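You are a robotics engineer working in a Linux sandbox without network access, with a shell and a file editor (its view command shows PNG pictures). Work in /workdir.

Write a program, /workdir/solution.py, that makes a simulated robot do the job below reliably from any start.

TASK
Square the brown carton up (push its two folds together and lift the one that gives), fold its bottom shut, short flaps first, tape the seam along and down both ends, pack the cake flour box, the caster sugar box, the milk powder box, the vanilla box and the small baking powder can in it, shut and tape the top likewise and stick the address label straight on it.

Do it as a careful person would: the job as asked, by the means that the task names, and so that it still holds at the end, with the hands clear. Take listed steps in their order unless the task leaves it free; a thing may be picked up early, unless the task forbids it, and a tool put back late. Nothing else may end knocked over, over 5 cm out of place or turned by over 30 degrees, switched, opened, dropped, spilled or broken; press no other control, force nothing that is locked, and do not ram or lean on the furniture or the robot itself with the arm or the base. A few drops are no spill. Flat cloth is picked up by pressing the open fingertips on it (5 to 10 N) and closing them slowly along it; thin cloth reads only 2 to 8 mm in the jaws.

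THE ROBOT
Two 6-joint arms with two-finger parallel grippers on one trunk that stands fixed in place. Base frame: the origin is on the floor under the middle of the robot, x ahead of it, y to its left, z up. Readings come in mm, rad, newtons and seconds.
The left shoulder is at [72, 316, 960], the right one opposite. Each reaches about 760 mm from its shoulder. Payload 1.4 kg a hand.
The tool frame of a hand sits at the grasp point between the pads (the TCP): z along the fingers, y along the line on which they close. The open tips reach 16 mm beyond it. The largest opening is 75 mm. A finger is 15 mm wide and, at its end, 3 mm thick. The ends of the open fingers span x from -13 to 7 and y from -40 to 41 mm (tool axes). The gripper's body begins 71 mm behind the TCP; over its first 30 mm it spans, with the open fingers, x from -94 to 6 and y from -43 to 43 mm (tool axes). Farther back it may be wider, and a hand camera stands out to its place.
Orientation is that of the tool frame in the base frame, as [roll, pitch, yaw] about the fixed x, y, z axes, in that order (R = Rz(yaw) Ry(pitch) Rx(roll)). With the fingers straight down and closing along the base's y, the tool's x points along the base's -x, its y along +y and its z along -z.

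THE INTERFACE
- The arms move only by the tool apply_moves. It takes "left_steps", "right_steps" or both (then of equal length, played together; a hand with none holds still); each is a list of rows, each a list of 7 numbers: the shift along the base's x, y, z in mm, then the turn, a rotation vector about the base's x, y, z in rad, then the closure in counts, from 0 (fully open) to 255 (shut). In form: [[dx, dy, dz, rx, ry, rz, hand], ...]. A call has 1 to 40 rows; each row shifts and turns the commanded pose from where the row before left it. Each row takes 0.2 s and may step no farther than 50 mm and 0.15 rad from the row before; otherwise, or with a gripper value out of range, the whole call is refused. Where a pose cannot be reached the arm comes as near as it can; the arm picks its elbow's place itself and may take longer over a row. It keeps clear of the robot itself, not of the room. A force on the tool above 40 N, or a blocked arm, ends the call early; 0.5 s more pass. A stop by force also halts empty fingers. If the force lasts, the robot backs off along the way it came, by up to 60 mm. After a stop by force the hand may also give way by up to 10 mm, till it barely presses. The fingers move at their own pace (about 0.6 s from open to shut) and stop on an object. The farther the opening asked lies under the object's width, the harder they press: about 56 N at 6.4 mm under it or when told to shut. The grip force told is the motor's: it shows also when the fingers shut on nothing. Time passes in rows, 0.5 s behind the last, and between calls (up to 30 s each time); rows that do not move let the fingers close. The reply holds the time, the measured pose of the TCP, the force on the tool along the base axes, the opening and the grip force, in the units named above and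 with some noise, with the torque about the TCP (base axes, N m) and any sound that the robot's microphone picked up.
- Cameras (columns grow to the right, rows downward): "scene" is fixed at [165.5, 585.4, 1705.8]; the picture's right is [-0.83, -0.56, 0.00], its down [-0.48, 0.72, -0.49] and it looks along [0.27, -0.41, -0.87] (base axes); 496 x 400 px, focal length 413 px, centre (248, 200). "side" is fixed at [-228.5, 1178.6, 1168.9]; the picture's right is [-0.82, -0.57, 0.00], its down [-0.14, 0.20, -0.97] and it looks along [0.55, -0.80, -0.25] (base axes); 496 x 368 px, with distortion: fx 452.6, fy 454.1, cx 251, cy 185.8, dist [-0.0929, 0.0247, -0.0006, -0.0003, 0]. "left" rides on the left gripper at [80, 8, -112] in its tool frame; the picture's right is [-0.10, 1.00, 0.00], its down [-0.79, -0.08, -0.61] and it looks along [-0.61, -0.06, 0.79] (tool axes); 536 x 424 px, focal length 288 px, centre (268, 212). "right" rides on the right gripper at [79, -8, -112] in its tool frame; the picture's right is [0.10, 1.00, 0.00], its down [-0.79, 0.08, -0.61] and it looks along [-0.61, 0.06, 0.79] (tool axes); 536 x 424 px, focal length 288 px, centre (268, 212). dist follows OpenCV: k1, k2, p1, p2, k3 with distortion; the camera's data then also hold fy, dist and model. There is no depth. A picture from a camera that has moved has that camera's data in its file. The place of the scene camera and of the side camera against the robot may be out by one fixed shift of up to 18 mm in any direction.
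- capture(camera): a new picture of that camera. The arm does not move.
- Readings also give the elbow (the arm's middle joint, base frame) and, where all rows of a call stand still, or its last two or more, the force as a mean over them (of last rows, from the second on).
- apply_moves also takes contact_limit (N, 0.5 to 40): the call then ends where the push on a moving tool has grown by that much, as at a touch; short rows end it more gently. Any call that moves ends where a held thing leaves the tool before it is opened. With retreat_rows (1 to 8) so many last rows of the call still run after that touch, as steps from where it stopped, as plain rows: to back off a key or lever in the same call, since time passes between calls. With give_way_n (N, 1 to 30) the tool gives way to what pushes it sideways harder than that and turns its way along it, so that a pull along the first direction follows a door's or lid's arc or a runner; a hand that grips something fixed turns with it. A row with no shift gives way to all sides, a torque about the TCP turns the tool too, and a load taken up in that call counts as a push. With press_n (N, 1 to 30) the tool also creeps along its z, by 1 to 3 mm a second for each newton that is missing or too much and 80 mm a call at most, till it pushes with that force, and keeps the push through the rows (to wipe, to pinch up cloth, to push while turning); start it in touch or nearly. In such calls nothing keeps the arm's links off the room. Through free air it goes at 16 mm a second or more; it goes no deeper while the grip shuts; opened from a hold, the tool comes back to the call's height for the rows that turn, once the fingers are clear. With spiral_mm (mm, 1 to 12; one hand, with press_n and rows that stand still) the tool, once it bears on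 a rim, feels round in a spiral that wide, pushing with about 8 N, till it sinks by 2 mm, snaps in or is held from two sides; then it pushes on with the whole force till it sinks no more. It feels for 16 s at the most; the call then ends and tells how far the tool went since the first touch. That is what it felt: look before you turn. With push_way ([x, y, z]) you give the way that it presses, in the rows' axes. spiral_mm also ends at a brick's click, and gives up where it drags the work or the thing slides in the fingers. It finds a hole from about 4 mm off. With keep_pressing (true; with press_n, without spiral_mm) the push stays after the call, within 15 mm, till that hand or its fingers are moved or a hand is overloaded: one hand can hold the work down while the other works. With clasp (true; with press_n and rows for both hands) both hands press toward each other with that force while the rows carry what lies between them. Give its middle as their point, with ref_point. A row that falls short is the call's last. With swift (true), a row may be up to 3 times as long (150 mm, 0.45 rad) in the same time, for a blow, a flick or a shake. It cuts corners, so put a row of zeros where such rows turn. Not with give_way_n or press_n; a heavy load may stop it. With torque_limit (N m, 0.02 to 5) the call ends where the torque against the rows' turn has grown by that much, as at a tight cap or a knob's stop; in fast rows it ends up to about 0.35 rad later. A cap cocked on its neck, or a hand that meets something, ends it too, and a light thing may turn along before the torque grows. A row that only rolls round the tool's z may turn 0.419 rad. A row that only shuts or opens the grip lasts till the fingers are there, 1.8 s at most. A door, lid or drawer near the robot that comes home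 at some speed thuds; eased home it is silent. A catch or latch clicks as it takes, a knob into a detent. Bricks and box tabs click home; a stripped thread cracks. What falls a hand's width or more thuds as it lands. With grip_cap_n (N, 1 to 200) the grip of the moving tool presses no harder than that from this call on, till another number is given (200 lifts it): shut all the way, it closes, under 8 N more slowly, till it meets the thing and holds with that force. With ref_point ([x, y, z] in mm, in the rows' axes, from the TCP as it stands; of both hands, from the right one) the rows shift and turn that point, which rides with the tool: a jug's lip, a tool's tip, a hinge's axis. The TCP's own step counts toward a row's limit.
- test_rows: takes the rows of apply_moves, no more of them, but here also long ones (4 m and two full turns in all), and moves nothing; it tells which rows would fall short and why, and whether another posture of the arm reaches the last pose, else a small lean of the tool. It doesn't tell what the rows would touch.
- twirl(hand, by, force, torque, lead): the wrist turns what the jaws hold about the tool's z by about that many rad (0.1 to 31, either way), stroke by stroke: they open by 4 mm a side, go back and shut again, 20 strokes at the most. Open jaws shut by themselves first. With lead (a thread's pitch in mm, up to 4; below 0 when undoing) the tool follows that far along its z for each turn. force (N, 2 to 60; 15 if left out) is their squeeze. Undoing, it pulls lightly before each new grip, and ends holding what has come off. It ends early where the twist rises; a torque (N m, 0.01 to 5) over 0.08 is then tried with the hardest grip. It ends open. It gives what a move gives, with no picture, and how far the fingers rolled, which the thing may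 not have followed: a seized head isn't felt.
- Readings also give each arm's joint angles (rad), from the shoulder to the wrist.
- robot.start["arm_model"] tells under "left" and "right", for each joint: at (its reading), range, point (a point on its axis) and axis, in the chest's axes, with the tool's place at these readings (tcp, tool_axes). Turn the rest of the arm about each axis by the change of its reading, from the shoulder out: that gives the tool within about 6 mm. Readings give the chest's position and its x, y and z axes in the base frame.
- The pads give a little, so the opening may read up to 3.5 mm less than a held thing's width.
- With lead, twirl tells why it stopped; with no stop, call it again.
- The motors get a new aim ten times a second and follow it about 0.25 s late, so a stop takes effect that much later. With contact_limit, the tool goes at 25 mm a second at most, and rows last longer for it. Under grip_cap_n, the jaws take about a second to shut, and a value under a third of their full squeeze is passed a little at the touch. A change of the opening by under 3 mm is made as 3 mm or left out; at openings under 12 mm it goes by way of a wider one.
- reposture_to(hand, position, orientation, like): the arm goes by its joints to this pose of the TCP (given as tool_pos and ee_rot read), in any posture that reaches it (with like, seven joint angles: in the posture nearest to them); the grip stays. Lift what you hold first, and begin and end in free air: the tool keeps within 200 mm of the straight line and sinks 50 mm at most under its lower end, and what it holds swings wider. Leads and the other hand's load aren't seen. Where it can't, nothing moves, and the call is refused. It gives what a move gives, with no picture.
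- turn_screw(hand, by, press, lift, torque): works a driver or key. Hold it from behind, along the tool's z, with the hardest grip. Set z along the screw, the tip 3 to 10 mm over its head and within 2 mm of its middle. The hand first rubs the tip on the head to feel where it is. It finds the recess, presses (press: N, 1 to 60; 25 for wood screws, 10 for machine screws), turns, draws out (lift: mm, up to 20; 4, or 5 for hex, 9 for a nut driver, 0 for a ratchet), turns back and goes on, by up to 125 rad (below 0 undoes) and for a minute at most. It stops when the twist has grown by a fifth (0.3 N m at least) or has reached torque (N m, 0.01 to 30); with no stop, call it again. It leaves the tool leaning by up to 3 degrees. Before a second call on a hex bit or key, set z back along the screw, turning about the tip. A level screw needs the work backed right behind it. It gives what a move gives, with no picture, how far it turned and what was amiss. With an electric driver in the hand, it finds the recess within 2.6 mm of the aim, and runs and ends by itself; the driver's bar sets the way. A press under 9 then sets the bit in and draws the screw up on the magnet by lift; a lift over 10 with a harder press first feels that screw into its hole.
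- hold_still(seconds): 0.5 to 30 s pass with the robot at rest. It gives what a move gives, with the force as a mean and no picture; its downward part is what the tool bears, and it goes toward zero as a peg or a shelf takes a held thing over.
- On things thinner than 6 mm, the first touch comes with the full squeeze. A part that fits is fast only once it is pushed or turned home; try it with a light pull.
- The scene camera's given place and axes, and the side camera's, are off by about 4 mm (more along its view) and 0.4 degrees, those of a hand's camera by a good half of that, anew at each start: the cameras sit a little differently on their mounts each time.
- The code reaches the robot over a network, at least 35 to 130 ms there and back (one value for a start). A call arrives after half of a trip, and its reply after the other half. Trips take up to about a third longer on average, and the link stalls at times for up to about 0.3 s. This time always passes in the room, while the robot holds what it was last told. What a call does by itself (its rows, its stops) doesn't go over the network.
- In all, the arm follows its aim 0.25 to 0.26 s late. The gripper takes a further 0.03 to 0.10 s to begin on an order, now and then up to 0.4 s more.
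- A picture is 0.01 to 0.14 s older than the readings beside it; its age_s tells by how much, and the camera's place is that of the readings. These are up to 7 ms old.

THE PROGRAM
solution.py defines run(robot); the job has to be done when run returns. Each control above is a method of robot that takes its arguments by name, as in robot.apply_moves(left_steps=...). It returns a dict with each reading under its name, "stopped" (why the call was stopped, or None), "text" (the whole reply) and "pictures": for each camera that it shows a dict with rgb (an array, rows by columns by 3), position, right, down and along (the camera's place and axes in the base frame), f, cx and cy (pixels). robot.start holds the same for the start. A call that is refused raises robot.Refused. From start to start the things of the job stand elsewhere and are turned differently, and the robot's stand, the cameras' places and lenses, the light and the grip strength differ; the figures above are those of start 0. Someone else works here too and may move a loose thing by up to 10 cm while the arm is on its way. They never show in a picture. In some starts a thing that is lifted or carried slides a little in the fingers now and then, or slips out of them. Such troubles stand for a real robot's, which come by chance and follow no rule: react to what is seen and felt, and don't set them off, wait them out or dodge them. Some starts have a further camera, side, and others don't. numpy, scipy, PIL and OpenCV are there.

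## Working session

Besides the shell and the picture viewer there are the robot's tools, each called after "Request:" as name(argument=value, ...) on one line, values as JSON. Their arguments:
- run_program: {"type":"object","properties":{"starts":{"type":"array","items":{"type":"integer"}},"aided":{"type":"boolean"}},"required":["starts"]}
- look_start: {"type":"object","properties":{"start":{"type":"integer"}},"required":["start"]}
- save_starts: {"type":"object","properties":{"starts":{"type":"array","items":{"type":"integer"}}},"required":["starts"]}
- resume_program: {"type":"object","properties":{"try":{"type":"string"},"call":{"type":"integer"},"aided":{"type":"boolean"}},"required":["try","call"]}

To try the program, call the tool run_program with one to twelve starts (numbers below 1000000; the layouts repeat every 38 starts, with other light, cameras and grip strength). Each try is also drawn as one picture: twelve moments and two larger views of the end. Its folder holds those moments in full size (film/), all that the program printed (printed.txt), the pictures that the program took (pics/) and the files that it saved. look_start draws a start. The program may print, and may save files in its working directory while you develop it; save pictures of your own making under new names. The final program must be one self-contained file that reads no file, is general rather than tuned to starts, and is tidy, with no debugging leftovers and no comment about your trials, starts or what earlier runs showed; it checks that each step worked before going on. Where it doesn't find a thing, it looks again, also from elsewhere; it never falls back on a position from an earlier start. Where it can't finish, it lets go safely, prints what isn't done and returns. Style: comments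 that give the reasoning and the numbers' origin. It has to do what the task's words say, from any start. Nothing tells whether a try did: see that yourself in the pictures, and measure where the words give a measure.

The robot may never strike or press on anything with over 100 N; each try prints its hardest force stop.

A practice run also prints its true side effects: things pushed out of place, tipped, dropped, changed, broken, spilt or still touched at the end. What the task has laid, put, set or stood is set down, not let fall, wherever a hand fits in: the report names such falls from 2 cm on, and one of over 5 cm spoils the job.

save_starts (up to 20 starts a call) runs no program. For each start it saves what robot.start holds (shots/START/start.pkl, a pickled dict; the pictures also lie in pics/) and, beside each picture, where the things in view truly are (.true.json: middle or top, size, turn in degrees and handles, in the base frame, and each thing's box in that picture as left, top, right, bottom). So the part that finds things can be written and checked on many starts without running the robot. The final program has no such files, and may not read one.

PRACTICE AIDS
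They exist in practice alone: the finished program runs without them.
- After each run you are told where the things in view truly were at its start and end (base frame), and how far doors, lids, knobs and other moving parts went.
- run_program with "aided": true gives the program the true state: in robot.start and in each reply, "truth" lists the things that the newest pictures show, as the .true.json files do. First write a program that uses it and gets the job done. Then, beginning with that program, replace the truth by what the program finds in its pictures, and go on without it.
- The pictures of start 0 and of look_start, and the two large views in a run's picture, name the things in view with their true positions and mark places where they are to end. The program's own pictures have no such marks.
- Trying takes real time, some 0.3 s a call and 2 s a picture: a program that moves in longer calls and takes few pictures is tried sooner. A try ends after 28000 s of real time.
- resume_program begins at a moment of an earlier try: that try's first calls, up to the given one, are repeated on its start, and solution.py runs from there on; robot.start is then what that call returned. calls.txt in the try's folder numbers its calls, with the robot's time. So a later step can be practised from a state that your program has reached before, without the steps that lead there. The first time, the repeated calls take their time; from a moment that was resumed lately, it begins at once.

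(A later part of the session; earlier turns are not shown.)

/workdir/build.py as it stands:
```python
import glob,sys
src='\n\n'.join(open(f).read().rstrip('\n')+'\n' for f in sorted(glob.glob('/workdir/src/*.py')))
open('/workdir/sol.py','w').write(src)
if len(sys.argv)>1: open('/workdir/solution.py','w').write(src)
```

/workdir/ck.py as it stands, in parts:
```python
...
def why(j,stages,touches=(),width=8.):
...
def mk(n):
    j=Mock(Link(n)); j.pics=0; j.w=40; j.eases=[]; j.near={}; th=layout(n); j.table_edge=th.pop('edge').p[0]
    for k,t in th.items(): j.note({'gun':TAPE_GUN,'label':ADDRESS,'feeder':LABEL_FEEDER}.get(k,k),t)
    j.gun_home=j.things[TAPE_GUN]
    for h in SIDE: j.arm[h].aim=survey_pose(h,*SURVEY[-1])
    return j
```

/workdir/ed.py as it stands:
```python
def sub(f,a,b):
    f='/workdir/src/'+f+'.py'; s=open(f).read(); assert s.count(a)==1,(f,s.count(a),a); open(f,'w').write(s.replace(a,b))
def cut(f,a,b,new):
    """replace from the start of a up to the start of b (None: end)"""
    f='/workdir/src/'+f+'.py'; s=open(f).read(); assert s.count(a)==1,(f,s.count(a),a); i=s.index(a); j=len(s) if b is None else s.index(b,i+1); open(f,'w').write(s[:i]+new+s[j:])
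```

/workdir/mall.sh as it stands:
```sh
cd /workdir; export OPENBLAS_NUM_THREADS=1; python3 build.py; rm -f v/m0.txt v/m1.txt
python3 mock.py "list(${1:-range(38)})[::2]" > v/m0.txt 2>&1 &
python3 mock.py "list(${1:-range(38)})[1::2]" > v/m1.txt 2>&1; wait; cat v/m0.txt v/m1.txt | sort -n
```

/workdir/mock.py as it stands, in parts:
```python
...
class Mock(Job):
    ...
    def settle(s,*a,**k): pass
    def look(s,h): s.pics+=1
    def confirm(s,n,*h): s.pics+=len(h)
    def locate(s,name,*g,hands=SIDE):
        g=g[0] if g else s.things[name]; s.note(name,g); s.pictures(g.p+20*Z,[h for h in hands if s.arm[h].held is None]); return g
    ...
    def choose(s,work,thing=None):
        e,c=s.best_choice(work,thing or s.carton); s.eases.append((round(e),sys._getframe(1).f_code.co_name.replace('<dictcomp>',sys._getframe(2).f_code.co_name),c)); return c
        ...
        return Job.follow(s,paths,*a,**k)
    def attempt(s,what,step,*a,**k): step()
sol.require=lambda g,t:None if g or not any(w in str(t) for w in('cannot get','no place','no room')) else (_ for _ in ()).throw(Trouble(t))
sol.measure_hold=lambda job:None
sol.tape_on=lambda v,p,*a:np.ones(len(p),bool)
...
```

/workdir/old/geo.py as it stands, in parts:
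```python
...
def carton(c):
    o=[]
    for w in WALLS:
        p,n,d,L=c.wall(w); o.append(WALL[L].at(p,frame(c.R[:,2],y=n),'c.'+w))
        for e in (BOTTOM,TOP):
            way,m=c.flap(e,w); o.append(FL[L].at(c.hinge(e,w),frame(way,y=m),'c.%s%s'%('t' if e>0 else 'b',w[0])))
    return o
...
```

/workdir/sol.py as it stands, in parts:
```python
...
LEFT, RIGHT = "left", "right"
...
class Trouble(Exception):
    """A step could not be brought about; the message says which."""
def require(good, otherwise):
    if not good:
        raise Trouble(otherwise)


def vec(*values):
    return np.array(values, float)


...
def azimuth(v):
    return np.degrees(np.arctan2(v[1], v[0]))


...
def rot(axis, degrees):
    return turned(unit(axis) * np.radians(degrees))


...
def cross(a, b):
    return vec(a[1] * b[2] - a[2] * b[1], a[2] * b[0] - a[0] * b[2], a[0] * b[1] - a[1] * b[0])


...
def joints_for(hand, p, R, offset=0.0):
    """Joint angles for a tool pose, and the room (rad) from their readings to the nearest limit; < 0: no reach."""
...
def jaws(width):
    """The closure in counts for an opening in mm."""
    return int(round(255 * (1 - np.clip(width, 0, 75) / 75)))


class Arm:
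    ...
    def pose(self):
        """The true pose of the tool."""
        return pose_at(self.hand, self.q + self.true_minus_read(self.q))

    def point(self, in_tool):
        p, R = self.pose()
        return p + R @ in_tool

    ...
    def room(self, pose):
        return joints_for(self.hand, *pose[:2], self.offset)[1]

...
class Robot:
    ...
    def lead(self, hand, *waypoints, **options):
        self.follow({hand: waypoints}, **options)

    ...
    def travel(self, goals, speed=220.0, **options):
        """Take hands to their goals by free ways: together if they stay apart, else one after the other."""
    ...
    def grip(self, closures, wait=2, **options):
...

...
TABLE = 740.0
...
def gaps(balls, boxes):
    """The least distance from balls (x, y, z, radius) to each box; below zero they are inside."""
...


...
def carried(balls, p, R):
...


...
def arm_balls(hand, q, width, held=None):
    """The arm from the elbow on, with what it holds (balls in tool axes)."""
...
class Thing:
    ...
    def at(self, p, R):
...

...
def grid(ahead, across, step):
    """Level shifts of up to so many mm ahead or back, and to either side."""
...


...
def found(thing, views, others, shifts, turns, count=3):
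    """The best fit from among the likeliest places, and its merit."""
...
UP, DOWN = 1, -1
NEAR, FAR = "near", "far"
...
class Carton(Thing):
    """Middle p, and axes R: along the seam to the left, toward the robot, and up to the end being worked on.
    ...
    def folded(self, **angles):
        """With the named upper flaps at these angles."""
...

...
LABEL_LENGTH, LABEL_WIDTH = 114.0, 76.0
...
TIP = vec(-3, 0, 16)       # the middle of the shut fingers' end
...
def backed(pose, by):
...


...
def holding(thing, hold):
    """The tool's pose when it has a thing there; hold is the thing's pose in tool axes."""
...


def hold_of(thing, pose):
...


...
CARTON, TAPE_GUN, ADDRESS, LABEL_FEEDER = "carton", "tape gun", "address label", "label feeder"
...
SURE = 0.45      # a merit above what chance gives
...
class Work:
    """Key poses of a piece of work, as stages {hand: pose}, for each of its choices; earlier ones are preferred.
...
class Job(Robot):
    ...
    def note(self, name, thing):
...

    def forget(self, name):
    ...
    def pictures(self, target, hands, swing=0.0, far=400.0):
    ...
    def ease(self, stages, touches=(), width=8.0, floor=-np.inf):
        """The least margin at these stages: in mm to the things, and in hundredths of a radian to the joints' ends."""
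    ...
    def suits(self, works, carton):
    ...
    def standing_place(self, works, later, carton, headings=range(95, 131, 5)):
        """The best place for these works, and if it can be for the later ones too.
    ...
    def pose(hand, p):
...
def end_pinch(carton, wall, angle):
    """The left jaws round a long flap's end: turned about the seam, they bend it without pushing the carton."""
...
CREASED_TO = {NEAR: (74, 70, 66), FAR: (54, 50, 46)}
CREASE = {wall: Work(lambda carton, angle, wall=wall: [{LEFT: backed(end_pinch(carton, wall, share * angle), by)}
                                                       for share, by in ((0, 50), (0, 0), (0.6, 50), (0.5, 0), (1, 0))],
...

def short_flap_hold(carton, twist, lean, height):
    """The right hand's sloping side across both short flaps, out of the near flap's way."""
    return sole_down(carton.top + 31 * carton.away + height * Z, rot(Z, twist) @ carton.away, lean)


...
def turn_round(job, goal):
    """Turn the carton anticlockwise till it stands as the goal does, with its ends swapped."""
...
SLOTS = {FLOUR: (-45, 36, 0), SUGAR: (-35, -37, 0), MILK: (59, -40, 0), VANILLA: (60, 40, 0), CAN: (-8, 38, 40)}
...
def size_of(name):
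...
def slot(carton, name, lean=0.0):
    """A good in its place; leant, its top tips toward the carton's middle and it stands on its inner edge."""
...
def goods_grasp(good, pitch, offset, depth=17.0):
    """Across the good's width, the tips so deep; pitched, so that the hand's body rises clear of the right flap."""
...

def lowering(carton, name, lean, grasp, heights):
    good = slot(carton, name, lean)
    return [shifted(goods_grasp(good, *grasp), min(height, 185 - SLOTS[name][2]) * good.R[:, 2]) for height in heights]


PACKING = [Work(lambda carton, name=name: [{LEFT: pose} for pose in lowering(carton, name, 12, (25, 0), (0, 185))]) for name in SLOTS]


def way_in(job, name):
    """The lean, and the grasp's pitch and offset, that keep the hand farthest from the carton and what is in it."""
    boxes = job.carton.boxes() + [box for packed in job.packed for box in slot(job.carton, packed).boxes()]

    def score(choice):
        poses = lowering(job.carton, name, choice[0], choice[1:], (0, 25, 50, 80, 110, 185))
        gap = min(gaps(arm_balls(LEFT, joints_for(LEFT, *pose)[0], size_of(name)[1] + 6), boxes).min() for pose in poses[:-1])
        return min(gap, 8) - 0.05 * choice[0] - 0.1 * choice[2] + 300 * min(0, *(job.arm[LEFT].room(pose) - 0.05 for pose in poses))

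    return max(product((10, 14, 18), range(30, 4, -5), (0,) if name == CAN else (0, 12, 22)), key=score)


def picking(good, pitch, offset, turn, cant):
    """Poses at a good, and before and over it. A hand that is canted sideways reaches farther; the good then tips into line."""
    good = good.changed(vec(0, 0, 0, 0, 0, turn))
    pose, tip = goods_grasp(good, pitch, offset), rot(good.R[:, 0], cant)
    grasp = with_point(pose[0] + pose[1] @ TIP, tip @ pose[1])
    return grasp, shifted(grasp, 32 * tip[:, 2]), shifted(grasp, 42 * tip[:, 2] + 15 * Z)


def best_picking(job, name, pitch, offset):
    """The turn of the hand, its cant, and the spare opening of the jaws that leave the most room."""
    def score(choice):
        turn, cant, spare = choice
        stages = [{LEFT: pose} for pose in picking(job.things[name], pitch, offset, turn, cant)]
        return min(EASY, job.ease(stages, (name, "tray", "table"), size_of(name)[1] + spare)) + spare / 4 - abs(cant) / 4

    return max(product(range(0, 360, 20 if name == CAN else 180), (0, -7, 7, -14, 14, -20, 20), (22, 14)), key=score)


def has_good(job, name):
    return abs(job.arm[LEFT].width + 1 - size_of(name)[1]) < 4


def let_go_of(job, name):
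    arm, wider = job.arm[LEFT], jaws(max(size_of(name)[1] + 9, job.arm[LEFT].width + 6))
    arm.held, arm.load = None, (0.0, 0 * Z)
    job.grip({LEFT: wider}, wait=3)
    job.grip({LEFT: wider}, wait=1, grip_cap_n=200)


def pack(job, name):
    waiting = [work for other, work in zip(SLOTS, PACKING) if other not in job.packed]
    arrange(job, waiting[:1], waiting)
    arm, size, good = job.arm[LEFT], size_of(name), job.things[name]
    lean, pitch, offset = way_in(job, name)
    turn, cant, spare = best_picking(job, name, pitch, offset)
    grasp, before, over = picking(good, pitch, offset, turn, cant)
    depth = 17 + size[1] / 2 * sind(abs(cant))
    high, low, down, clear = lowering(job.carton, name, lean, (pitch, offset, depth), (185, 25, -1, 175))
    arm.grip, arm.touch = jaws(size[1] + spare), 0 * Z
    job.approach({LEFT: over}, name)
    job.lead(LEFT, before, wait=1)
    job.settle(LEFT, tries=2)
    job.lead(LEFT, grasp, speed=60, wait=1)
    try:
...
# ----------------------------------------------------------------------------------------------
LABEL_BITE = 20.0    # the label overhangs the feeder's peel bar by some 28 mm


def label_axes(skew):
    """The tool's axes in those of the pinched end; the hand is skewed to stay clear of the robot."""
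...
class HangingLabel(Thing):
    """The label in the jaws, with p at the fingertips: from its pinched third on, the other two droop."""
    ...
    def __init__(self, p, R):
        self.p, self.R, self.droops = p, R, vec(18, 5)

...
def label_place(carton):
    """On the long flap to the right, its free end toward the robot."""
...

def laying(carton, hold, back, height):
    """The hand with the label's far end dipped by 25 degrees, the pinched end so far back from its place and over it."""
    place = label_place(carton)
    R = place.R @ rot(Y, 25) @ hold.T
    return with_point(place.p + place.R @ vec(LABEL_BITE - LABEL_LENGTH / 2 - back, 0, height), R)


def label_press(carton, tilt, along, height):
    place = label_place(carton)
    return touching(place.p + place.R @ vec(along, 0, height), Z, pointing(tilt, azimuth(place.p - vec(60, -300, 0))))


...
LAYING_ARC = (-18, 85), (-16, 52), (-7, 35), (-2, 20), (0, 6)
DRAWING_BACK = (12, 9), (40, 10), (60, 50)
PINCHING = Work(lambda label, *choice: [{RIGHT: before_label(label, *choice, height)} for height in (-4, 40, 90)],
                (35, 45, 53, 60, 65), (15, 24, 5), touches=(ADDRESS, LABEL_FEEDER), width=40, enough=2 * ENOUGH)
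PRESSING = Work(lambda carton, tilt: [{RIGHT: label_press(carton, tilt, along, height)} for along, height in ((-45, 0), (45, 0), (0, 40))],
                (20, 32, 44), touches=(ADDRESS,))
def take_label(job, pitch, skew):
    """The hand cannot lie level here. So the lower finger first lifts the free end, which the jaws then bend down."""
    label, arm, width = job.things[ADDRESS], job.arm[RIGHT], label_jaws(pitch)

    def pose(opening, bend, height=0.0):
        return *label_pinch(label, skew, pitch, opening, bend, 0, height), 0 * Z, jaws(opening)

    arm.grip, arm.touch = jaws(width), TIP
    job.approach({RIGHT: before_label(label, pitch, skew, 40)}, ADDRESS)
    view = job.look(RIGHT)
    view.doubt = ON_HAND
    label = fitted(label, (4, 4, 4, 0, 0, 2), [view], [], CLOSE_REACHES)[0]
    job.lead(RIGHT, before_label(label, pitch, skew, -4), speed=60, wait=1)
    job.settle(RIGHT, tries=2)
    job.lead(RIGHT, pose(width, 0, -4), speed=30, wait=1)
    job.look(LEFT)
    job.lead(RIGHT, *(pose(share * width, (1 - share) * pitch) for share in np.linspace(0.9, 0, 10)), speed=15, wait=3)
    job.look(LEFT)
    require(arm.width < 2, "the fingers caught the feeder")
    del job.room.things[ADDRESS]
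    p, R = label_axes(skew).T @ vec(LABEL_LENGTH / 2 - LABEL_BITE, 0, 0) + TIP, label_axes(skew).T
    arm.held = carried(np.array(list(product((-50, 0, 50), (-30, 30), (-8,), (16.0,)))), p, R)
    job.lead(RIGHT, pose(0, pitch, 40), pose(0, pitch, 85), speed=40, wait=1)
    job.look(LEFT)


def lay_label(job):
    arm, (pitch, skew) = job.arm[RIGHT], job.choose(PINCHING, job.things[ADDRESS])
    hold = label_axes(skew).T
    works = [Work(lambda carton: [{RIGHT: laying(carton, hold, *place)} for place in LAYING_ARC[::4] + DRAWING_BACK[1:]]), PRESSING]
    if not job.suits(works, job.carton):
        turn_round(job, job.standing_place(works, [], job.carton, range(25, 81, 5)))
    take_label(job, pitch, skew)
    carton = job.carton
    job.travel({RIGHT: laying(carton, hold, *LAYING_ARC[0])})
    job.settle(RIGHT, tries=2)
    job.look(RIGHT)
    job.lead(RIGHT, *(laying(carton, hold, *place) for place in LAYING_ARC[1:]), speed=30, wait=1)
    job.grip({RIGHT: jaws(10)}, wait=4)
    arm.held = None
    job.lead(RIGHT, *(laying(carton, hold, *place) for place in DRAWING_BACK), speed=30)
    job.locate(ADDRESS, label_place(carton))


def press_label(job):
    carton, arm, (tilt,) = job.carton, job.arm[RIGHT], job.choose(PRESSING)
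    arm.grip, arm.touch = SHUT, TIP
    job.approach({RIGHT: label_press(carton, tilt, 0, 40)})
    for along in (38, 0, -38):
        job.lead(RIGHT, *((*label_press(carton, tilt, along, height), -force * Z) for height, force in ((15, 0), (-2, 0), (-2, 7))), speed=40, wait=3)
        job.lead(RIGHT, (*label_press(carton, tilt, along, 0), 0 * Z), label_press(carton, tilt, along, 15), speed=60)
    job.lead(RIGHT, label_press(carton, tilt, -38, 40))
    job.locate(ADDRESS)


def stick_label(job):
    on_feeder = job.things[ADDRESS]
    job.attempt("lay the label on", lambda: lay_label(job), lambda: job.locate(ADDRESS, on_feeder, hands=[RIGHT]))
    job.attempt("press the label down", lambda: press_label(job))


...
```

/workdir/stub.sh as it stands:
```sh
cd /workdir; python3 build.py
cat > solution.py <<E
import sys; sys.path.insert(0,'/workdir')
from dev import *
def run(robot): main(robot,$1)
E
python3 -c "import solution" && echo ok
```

```bash
cd /workdir && cat ed.py && cat > /tmp/e1.py <<'E'
from ed import *
f='m_label'
sub(f,"self.p, self.R, self.droops = p, R, vec(18, 5)","self.p, self.R, self.droops = p, R, vec(15, 3)")
cut(f,"def laying(carton, hold, back, height):","def label_press(",'''def laying(carton, hold, back, height):
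    """The hand with the label's far end dipped by 25 degrees, the pinched end so far back from its place and over it."""
    place = label_place(carton)
    return holding(place.at(place.p + place.R @ vec(LABEL_BITE - LABEL_LENGTH / 2 - back, 0, height), place.R @ rot(Y, 25)), hold)


''')
cut(f,"    job.lead(RIGHT, pose(width, 0, -4), speed=30, wait=1)","def press_label(job):",'''    job.lead(RIGHT, pose(width, 0, -4), speed=30, wait=1)
    job.lead(RIGHT, *(pose(share * width, (1 - share) * pitch) for share in np.linspace(0.9, 0, 10)), speed=15, wait=3)
    require(arm.width < 2, "the fingers caught the feeder")
    del job.room.things[ADDRESS]
    arm.held = carried(LABEL_BALLS, TIP, label_axes(skew).T)
    job.lead(RIGHT, pose(0, pitch, 40), pose(0, pitch, 85), speed=40, wait=1)


def measure_label(job, hold):
    """The other hand's camera tells whether the label came along, and how it has shifted and turned between the pads."""
    arm, views = job.arm[RIGHT], []
    guess, arm.held = HangingLabel(arm.point(hold[0]), arm.pose()[1] @ hold[1]), LABEL_BALLS[:0]
    for swing in (0, -40, 30):
        views += job.pictures(guess.p + 45 * guess.R[:, 0] - 10 * Z, [LEFT], swing, 330)
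        label, sure = found(guess, views, [], grid(16, 16, 4), range(-12, 13, 4))
        if sure >= SURE:
            p, R = hold_of(label, guess.pose)
            return hold[0] + hold[1] @ (p * [1, 1, 0]), hold[1] @ rot(Z, azimuth(R[:, 0]))
    raise Trouble("the label is not in the fingers")


def lay_label(job):
    arm, (pitch, skew) = job.arm[RIGHT], job.choose(PINCHING, job.things[ADDRESS])
    hold = TIP, label_axes(skew).T
    works = [Work(lambda carton: [{RIGHT: laying(carton, hold, *place)} for place in LAYING_ARC[::4] + DRAWING_BACK[1:]]), PRESSING]
    if not job.suits(works, job.carton):
        turn_round(job, job.standing_place(works, [], job.carton, range(25, 81, 5)))
    take_label(job, pitch, skew)
    try:
        job.travel({RIGHT: laying(job.carton, hold, *LAYING_ARC[0])})
        job.settle(RIGHT, tries=2)
        hold = measure_label(job, hold)
        job.lead(RIGHT, *(laying(job.carton, hold, *place) for place in LAYING_ARC), speed=30, wait=1)
    finally:
        arm.held = None
    job.grip({RIGHT: jaws(10)}, wait=4)
    job.lead(RIGHT, *(laying(job.carton, hold, *place) for place in DRAWING_BACK), speed=30)


''')
sub(f,'''    job.lead(RIGHT, label_press(carton, tilt, -38, 40))
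    job.locate(ADDRESS)
''','''    job.lead(RIGHT, label_press(carton, tilt, -38, 40))
    label = job.locate(ADDRESS, label_place(carton))
    return abs(azimuth(label.R.T @ label_place(carton).R[:, 0]))
''')
sub(f,'''    job.attempt("press the label down", lambda: press_label(job))''','''    require(job.attempt("press the label down", lambda: press_label(job)) < 6, "the label is askew")''')
sub(f,'''LABEL_BITE = 20.0    # the label overhangs the feeder's peel bar by some 28 mm
''','''LABEL_BITE = 20.0    # the label overhangs the feeder's peel bar by some 28 mm
LABEL_BALLS = np.array(list(product((-13, 37, 87), (-30, 30), (-8,), (16.0,))))
''')
E
python3 - < /tmp/e1.py && sed -i 's/^sol.measure_hold=lambda job:None/sol.measure_hold=lambda job:None\nsol.measure_label=lambda job,hold:(job.pictures(job.arm[RIGHT].point(hold[0]),[LEFT],0,330),hold)[1]\nsol.fitted=lambda t,s,v,*a:(t,v)/' mock.py && sed -i 's/    def look(s,h): s.pics+=1/    def look(s,h): s.pics+=1; return Link.__new__(Link)/' mock.py && python3 build.py && export OPENBLAS_NUM_THREADS=1 && (python3 mock.py "[20]" v > v/m0.txt 2>&1 & python3 mock.py "[18]" v > v/m1.txt 2>&1; wait; cat v/m0.txt v/m1.txt)
```

```text
def sub(f,a,b):
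    f='/workdir/src/'+f+'.py'; s=open(f).read(); assert s.count(a)==1,(f,s.count(a),a); open(f,'w').write(s.replace(a,b))
def cut(f,a,b,new):
    """replace from the start of a up to the start of b (None: end)"""
    f='/workdir/src/'+f+'.py'; s=open(f).read(); assert s.count(a)==1,(f,s.count(a),a); i=s.index(a); j=len(s) if b is None else s.index(b,i+1); open(f,'w').write(s[:i]+new+s[j:])
get_gun_ready 402,99,80 0s 9 19.999999999999996
erect_carton 417,162,80 11s 38 90.0
stand_carton 418,60,120 7s 47 114.80000000000001
shut_bottom 418,60,120 3s 78 232.79999999999995
tape_bottom 406,60,120 8s 160 445.1999999999998
set_upright 406,60,115 4s 171 474.19999999999976
pack_goods 406,60,115 4s 248 667.1999999999991
20 e176 from 402,99,80 417,162,80 418,60,120 406,60,115 FAIL shut_top: the left arm cannot reach [271. 147. 907.] @['fold_shut', 'crease', 'lead', 'follow', 'follow'] | low slide_gun(0, 10)=23 drag_flat(140, -15, 20)=30 square_up(12,)=52 open_folds(-25, 21, 21)=12 handle(('far', 44, 20, 40),)=8 fold_short_flaps(22,)=64 fold_short_flaps(26,)=28 crease(74,)=24 crease(54,)=15 flatten(15,)=42 hold_shut(35,)=67 hold_shut(35,)=68 turn_over((10, 45),)=22 spread_long_flaps(33,)=59 spread_long_flaps(33,)=65 splay_short_flaps(12, 26)=38 fold_short_flaps(22,)=48 fold_short_flaps(26,)=48 crease(74,)=5 crease(10, 88)=20 | near | 38s 256 704.3999999999992 91
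get_gun_ready 330,-26,84 0s 9 19.999999999999996
erect_carton 384,75,84 8s 38 89.4
stand_carton 406,40,115 13s 47 113.20000000000002
shut_bottom 406,40,115 3s 78 230.39999999999995
tape_bottom 406,40,110 8s 160 442.39999999999975
set_upright 406,40,110 4s 171 471.3999999999997
pack_goods 406,40,110 5s 248 659.3999999999994
shut_top 406,40,110 3s 283 788.7999999999997
tape_top 406,40,120 7s 366 1011.9999999999995
Traceback (most recent call last):
  File "/workdir/mock.py", line 58, in <module>
    for n in eval(sys.argv[1]): dry(n,int(os.environ.get('UPTO',99)))
                                ~~~^^^^^^^^^^^^^^^^^^^^^^^^^^^^^^^^^^
  File "/workdir/mock.py", line 50, in dry
    try: step(j)
         ~~~~^^^
  File "/workdir/sol.py", line 2675, in stick_label
    require(job.attempt("press the label down", lambda: press_label(job)) < 6, "the label is askew")
            ^^^^^^^^^^^^^^^^^^^^^^^^^^^^^^^^^^^^^^^^^^^^^^^^^^^^^^^^^^^^^^^^^
TypeError: '<' not supported between instances of 'NoneType' and 'int'
```

```bash
cd /workdir && cat > /tmp/e1.py <<'E'
from ed import *
f='i_shut'
cut(f,"CREASE = {wall: Work(","def short_flap_hold(",'''

def creasing(wall):
    def stages(carton, most):
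        first = carton.flaps[UP, wall]
        return [{LEFT: backed(end_pinch(carton, wall, angle), by)}
                for angle, by in ((first, 50), (first, 0), (0.6 * most, 50), (0.5 * most, 0), (most, 0))]

    return Work(stages, CREASED_TO[wall])


CREASE = {wall: creasing(wall) for wall in (NEAR, FAR)}


''')
E
python3 - < /tmp/e1.py && sed -i 's/    def attempt(s,what,step,\*a,\*\*k): step()/    def attempt(s,what,step,*a,**k): return step()/' mock.py && python3 build.py && export OPENBLAS_NUM_THREADS=1 && (python3 mock.py "[20]" > v/m0.txt 2>&1 & python3 mock.py "[18]"  > v/m1.txt 2>&1; wait; cat v/m0.txt v/m1.txt)
```

```text
20 e176 from 402,99,80 417,162,80 418,60,120 406,60,115 406,120,110 406,120,80 | low | near | 62s
18 e176 from 330,-26,84 384,75,84 406,40,115 406,40,110 406,40,110 406,40,80 | low crease=5 | near pack:l|robot=-17 | 58s
```

```bash
cd /workdir && export OPENBLAS_NUM_THREADS=1 && cat > /tmp/t.py <<'E'
from ck import *
j=mk(18)
j.note(CARTON,Carton(vec(406,40,TABLE+54),np.eye(3)).at(vec(406,40,TABLE+54),np.column_stack([rot(Z,110)@X,-cross(rot(Z,110)@X,Z),Z])).folded(left=-24,right=-24,near=-8,far=-8))
print(j.things['tray'].p, azimuth(j.things['tray'].R[:,0]))
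for name in SLOTS:
    g=j.things[name]
    lean,pitch,offset=way_in(j,name); turn,cant,spare=best_picking(j,name,pitch,offset)
    st=[{LEFT:p} for p in picking(g,pitch,offset,turn,cant)]
    print(name,g.p,round(azimuth(g.R[:,0])),(lean,pitch,offset),(turn,cant,spare),j.ease(st,(name,'tray','table'),size_of(name)[1]+spare))
    why(j,st,(name,'tray','table'),size_of(name)[1]+spare)
    j.packed.append(name); j.forget(name)
E
python3 - < /tmp/t.py
```

```text
[303. 435. 746.] -178.0
cake flour box [307. 325. 764.] -178 (14, 25, 0) (0, 0, 22) -16.50154259296562
  0 l|robot=-17 l|caster sugar box=14
  1 l|robot=0
  2
caster sugar box [304. 410. 761.] -178 (10, 20, 0) (0, 0, 22) -12.329901828097519
  0 l|robot=-12 l|milk powder box=13
  1 l|robot=6
  2
milk powder box [346. 489. 759.] -178 (10, 5, 22) (0, 0, 22) 11.816973133701818
  0 l|vanilla box=12
  1
  2
vanilla box [338. 557. 758.] -178 (18, 10, 0) (0, 0, 22) 61.95368509826506
  0
  1
  2
baking powder can [242. 518. 764.] -178 (10, 5, 0) (0, 0, 22) 62.4039378591125
  0
  1
  2
```

```bash
cd /workdir && export OPENBLAS_NUM_THREADS=1 && cat > /tmp/t.py <<'E'
from ck import *
j=mk(18)
j.note(CARTON,Carton(vec(406,40,TABLE+54),np.eye(3)).at(vec(406,40,TABLE+54),np.column_stack([rot(Z,110)@X,-cross(rot(Z,110)@X,Z),Z])).folded(left=-24,right=-24,near=-8,far=-8))
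for name in list(SLOTS)[:2]:
    g=j.things[name]
    boxes = j.carton.boxes() + [box for packed in j.packed for box in slot(j.carton, packed).boxes()]
    for offset in (-12,0,12,22):
      o=[]
      for pitch in range(30,-1,-5):
        def gap(lean):
            poses = lowering(j.carton, name, lean, (pitch,offset), (0, 25, 50, 80, 110, 185))
            return min(gaps(arm_balls(LEFT, joints_for(LEFT, *pose)[0], size_of(name)[1] + 6), boxes).min() for pose in poses[:-1])
        turn,cant,spare=best_picking(j,name,pitch,offset)
        st=[{LEFT:p} for p in picking(g,pitch,offset,turn,cant)]
        o.append('%d: c%.0f p%.0f(%d)'%(pitch,max(map(gap,(10,14,18))),j.ease(st,(name,'tray','table'),size_of(name)[1]+spare),turn))
      print(name,offset,*o)
    j.packed.append(name); j.forget(name)
q=joints_for(LEFT,*picking(g,20,0,0,0)[0])[0]; B=arm_balls(LEFT,q,60); d=[gaps(B[i:i+1],j.room.things['robot']).min() for i in range(len(B))]; i=np.argmin(d); print(i,len(B),B[i],d[i])
E
python3 - < /tmp/t.py
```

```text
cake flour box -12 30: c5 p-11(0) 25: c-1 p-5(0) 20: c-1 p3(0) 15: c-8 p12(0) 10: c-13 p15(0) 5: c-16 p15(0) 0: c-16 p15(0)
cake flour box 0 30: c3 p-23(0) 25: c6 p-17(0) 20: c-1 p-9(0) 15: c-1 p1(0) 10: c-7 p13(0) 5: c-13 p15(0) 0: c-16 p15(0)
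cake flour box 12 30: c-7 p-35(0) 25: c4 p-28(0) 20: c7 p-21(0) 15: c-1 p-9(0) 10: c-1 p4(0) 5: c-6 p15(0) 0: c-13 p15(0)
cake flour box 22 30: c-16 p-43(0) 25: c-5 p-32(0) 20: c5 p-21(0) 15: c6 p-11(0) 10: c-1 p-1(0) 5: c-1 p11(0) 0: c-6 p15(0)
caster sugar box -12 30: c0 p-14(0) 25: c1 p-8(0) 20: c-1 p-0(0) 15: c-1 p8(0) 10: c-11 p13(0) 5: c-11 p13(0) 0: c-18 p13(0)
caster sugar box 0 30: c-8 p-26(0) 25: c1 p-20(0) 20: c1 p-12(0) 15: c-1 p-4(0) 10: c-1 p8(0) 5: c-10 p13(0) 0: c-13 p13(0)
caster sugar box 12 30: c-18 p-25(0) 25: c-8 p-21(0) 20: c1 p-16(0) 15: c1 p-15(0) 10: c-1 p-2(0) 5: c-1 p11(0) 0: c-8 p13(0)
caster sugar box 22 30: c-20 p-25(0) 25: c-17 p-21(0) 20: c-6 p-17(0) 15: c1 p-17(0) 10: c1 p-7(0) 5: c-1 p5(0) 0: c-1 p13(0)
194 207 [184.7 413.8 865.   21. ] -12.329901828097519
```

```bash
cd /workdir && cat > /tmp/e1.py <<'E'
from ed import *
f='l_pack'
cut(f,"def way_in(job, name):","def picking(",'')
cut(f,"def best_picking(job, name, pitch, offset):","def has_good(",'''def best_picking(job, name, pitch, offset):
    """The room that is left at best, and for that the turn of the hand, its cant, and the spare opening of the jaws."""
    def room(turn, cant, spare):
        stages = [{LEFT: pose} for pose in picking(job.things[name], pitch, offset, turn, cant)]
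        return min(EASY, job.ease(stages, (name, "tray", "table"), size_of(name)[1] + spare))

    choices = product(range(0, 360, 20 if name == CAN else 180), (0, -7, 7, -14, 14, -20, 20), (22, 14))
    return max(((room(*choice), *choice) for choice in choices), key=lambda c: c[0] - abs(c[2]) / 4 + c[3] / 4)


def way_in(job, name):
    """The lean, the grasp's pitch and offset, and the picking that keep the hand farthest from all else."""
    boxes = job.carton.boxes() + [box for packed in job.packed for box in slot(job.carton, packed).boxes()]
    pickings = {grasp: best_picking(job, name, *grasp) for grasp in product(range(30, 4, -5), (0,) if name == CAN else (0, 12, 22))}

    def score(lean, grasp):
        poses = lowering(job.carton, name, lean, grasp, (0, 25, 50, 80, 110, 185))
        gap = min(gaps(arm_balls(LEFT, joints_for(LEFT, *pose)[0], size_of(name)[1] + 6), boxes).min() for pose in poses[:-1])
        reach = min(job.arm[LEFT].room(pose) for pose in poses)
        return min(gap, 8) + min(pickings[grasp][0], ENOUGH) + 300 * min(reach, 0.05) - 0.05 * lean - 0.1 * grasp[1]

    lean, grasp = max(product((10, 14, 18), pickings), key=lambda choice: score(*choice))
    return lean, *grasp, *pickings[grasp][1:]


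''')
sub(f,'''    lean, pitch, offset = way_in(job, name)
    turn, cant, spare = best_picking(job, name, pitch, offset)
''','''    lean, pitch, offset, turn, cant, spare = way_in(job, name)
''')
E
python3 - < /tmp/e1.py && bash mall.sh "[18,17,28,35]"
```

```text
17 e281 from 501,49,89 539,159,75 430,40,115 430,80,115 430,80,115 442,80,80 | low | near | 55s
18 e176 from 330,-26,84 384,75,84 406,40,115 406,40,110 406,40,110 406,40,80 | low crease=5 | near pack:l|robot=-12 | 64s
28 e245 from 425,22,90 425,111,90 418,40,115 418,40,120 454,0,110 454,20,80 | low | near go:r|board=1 | 57s
35 e213 from 438,-63,91 437,26,91 406,20,115 394,20,110 430,-20,110 406,-20,80 | low | near go:r|board=1 | 55s
```

```bash
cd /workdir && export OPENBLAS_NUM_THREADS=1 && cat > /tmp/t.py <<'E'
from ck import *
j=mk(18)
j.note(CARTON,Carton(vec(406,40,TABLE+54),np.eye(3)).at(vec(406,40,TABLE+54),np.column_stack([rot(Z,110)@X,-cross(rot(Z,110)@X,Z),Z])).folded(left=-24,right=-24,near=-8,far=-8))
for name in SLOTS:
    g=j.things[name]; t=time.time()
    lean,pitch,offset,turn,cant,spare=way_in(j,name)
    st=[{LEFT:p} for p in picking(g,pitch,offset,turn,cant)]
    print(name,g.p,round(azimuth(g.R[:,0])),(lean,pitch,offset),(turn,cant,spare),j.ease(st,(name,'tray','table'),size_of(name)[1]+spare),time.time()-t)
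    why(j,st,(name,'tray','table'),size_of(name)[1]+spare)
    j.packed.append(name); j.forget(name)
E
python3 - < /tmp/t.py
```

```text
cake flour box [307. 325. 764.] -178 (10, 10, 12) (0, 0, 22) 4.200189906023809 0.6034510135650635
  0 l|robot=4
  1
  2
caster sugar box [304. 410. 761.] -178 (10, 20, 0) (0, 0, 22) -12.329901828097519 0.5912015438079834
  0 l|robot=-12 l|milk powder box=13
  1 l|robot=6
  2
milk powder box [346. 489. 759.] -178 (10, 5, 22) (0, 0, 22) 11.816973133701818 0.5736558437347412
  0 l|vanilla box=12
  1
  2
vanilla box [338. 557. 758.] -178 (18, 10, 0) (0, 0, 22) 61.95368509826506 0.5585389137268066
  0
  1
  2
baking powder can [242. 518. 764.] -178 (10, 5, 0) (0, 0, 22) 62.4039378591125 1.3222036361694336
  0
  1
  2
```

```bash
cd /workdir && export OPENBLAS_NUM_THREADS=1 && cat > /tmp/t.py <<'E'
from ck import *
j=mk(18)
j.note(CARTON,Carton(vec(406,40,TABLE+54),np.eye(3)).at(vec(406,40,TABLE+54),np.column_stack([rot(Z,110)@X,-cross(rot(Z,110)@X,Z),Z])).folded(left=-24,right=-24,near=-8,far=-8))
name=SUGAR
for pitch in (25,20,15,10,5):
    for lean in (10,18):
        P=lowering(j.carton,name,lean,(pitch,0),(0,80,110,150,185))
        print(pitch,lean,[round(j.arm[LEFT].room(p),2) for p in P],joints_for(LEFT,*P[-1])[0].round(2))
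E
python3 - < /tmp/t.py
```

```text
25 10 [np.float64(1.05), np.float64(0.77), np.float64(0.65), np.float64(0.47), np.float64(0.27)] [ 0.6  0.7  1.   1.2  1.2 -0.5]
25 18 [np.float64(0.87), np.float64(0.54), np.float64(0.38), np.float64(0.16), np.float64(-0.06)] [ 0.5  1.   0.4  1.6  1.1 -0.6]
20 10 [np.float64(0.9), np.float64(0.63), np.float64(0.5), np.float64(0.3), np.float64(0.1)] [ 0.6  0.8  0.8  1.4  1.2 -0.6]
20 18 [np.float64(0.69), np.float64(0.36), np.float64(0.21), np.float64(-0.01), np.float64(-0.22)] [ 0.5  1.1  0.2  1.7  1.1 -0.6]
15 10 [np.float64(0.72), np.float64(0.46), np.float64(0.33), np.float64(0.13), np.float64(-0.09)] [ 0.6  1.   0.4  1.6  1.3 -0.6]
15 18 [np.float64(0.51), np.float64(0.19), np.float64(0.05), np.float64(-0.18), np.float64(-0.37)] [ 0.5  1.1  0.2  1.8  1.2 -0.6]
10 10 [np.float64(0.54), np.float64(0.28), np.float64(0.16), np.float64(-0.03), np.float64(-0.23)] [ 0.7  1.1  0.2  1.8  1.3 -0.6]
10 18 [np.float64(0.33), np.float64(0.03), np.float64(-0.17), np.float64(-0.32), np.float64(-0.52)] [ 0.6  1.1  0.2  1.8  1.2 -0.6]
5 10 [np.float64(0.36), np.float64(0.12), np.float64(-0.0), np.float64(-0.23), np.float64(-0.36)] [ 0.7  1.1  0.2  1.8  1.4 -0.6]
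5 18 [np.float64(0.16), np.float64(-0.17), np.float64(-0.27), np.float64(-0.47), np.float64(-0.66)] [ 0.6  1.1  0.2  1.9  1.3 -0.7]
```

```bash
cd /workdir && cat > /tmp/e1.py <<'E'
from ed import *
f='l_pack'
cut(f,"def lowering(carton, name, lean, grasp, heights):","PACKING = [",'''def lowering(carton, name, lean, grasp, heights):
    """The hand so high over a good's place. At the top, the wrist's range asks for a pitch of 25 degrees."""
    good, heights = slot(carton, name, lean), np.minimum(heights, 185 - SLOTS[name][2])
    (p, R), more = goods_grasp(good, *grasp), max(25 - grasp[0], 0)
    return [(p + height * good.R[:, 2], rot(good.R[:, 1], more * max(height - 25, 0) / 160) @ R) for height in heights]


''')
E
python3 - < /tmp/e1.py && python3 build.py && export OPENBLAS_NUM_THREADS=1 && cat > /tmp/t.py <<'E'
from ck import *
for n,c in((18,(406,40,110)),(0,(430,60,115)),(17,(430,80,115))):
  j=mk(n)
  j.note(CARTON,Carton(vec(406,40,TABLE+54),np.eye(3)).at(vec(*c[:2],TABLE+54),np.column_stack([rot(Z,c[2])@X,-cross(rot(Z,c[2])@X,Z),Z])).folded(left=-24,right=-24,near=-8,far=-8))
  for name in SLOTS:
    g=j.things[name]; t=time.time()
    lean,pitch,offset,turn,cant,spare=way_in(j,name)
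    st=[{LEFT:p} for p in picking(g,pitch,offset,turn,cant)]
    boxes = j.carton.boxes() + [box for packed in j.packed for box in slot(j.carton, packed).boxes()]
    poses = lowering(j.carton, name, lean, (pitch,offset), (0, 25, 50, 80, 110, 185))
    gap=[int(gaps(arm_balls(LEFT, joints_for(LEFT, *pose)[0], size_of(name)[1] + 6), boxes).min()) for pose in poses]
    print(name,g.p,round(azimuth(g.R[:,0])),(lean,pitch,offset),(turn,cant,spare),round(j.ease(st,(name,'tray','table'),size_of(name)[1]+spare)),gap,round(min(j.arm[LEFT].room(p) for p in poses),2))
    j.packed.append(name); j.forget(name)
E
python3 - < /tmp/t.py
```

```text
cake flour box [307. 325. 764.] -178 (10, 10, 12) (0, 0, 22) 4 [0, 0, 13, 25, 34, 60] 0.64
caster sugar box [304. 410. 761.] -178 (10, 10, 0) (0, 0, 22) 8 [-1, 0, 9, 25, 34, 62] 0.27
milk powder box [346. 489. 759.] -178 (10, 5, 22) (0, 0, 22) 12 [-2, 3, 14, 23, 32, 60] 0.45
vanilla box [338. 557. 758.] -178 (18, 10, 0) (0, 0, 22) 62 [-5, -4, 4, 21, 23, 42] 0.92
baking powder can [242. 518. 764.] -178 (10, 5, 0) (0, 0, 22) 62 [7, 15, 22, 31, 40, 62] 0.55
cake flour box [463. 543. 764.] 18 (14, 25, 0) (180, 0, 22) 13 [6, 15, 22, 21, 23, 46] 0.67
caster sugar box [489. 463. 761.] 18 (10, 20, 0) (180, 0, 22) 11 [1, 7, 16, 25, 34, 62] 0.21
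milk powder box [470. 376. 759.] 18 (10, 5, 22) (180, 0, 22) 12 [-2, 3, 14, 23, 32, 60] 0.45
vanilla box [496. 313. 758.] 18 (18, 10, 0) (180, 0, 22) 26 [-5, -4, 4, 21, 23, 42] 0.92
baking powder can [579. 376. 764.] 18 (10, 5, 0) (60, -7, 22) 17 [7, 15, 22, 31, 40, 62] 0.48
cake flour box [475. 328. 764.] -177 (14, 25, 0) (0, 0, 22) 13 [6, 15, 22, 21, 23, 46] 0.71
caster sugar box [470. 412. 761.] -177 (10, 20, 0) (0, 0, 22) 13 [1, 7, 16, 25, 34, 62] 0.28
milk powder box [510. 492. 759.] -177 (10, 5, 22) (0, 0, 22) 12 [-2, 3, 14, 23, 32, 60] 0.43
vanilla box [501. 560. 758.] -177 (18, 10, 0) (0, -7, 22) 18 [-5, -4, 4, 21, 23, 42] 0.92
baking powder can [405. 519. 764.] -177 (10, 5, 0) (0, 0, 22) 60 [7, 15, 22, 31, 40, 62] 0.55
```

```bash
cd /workdir && bash stub.sh "override=True"
```

```text
ok
```

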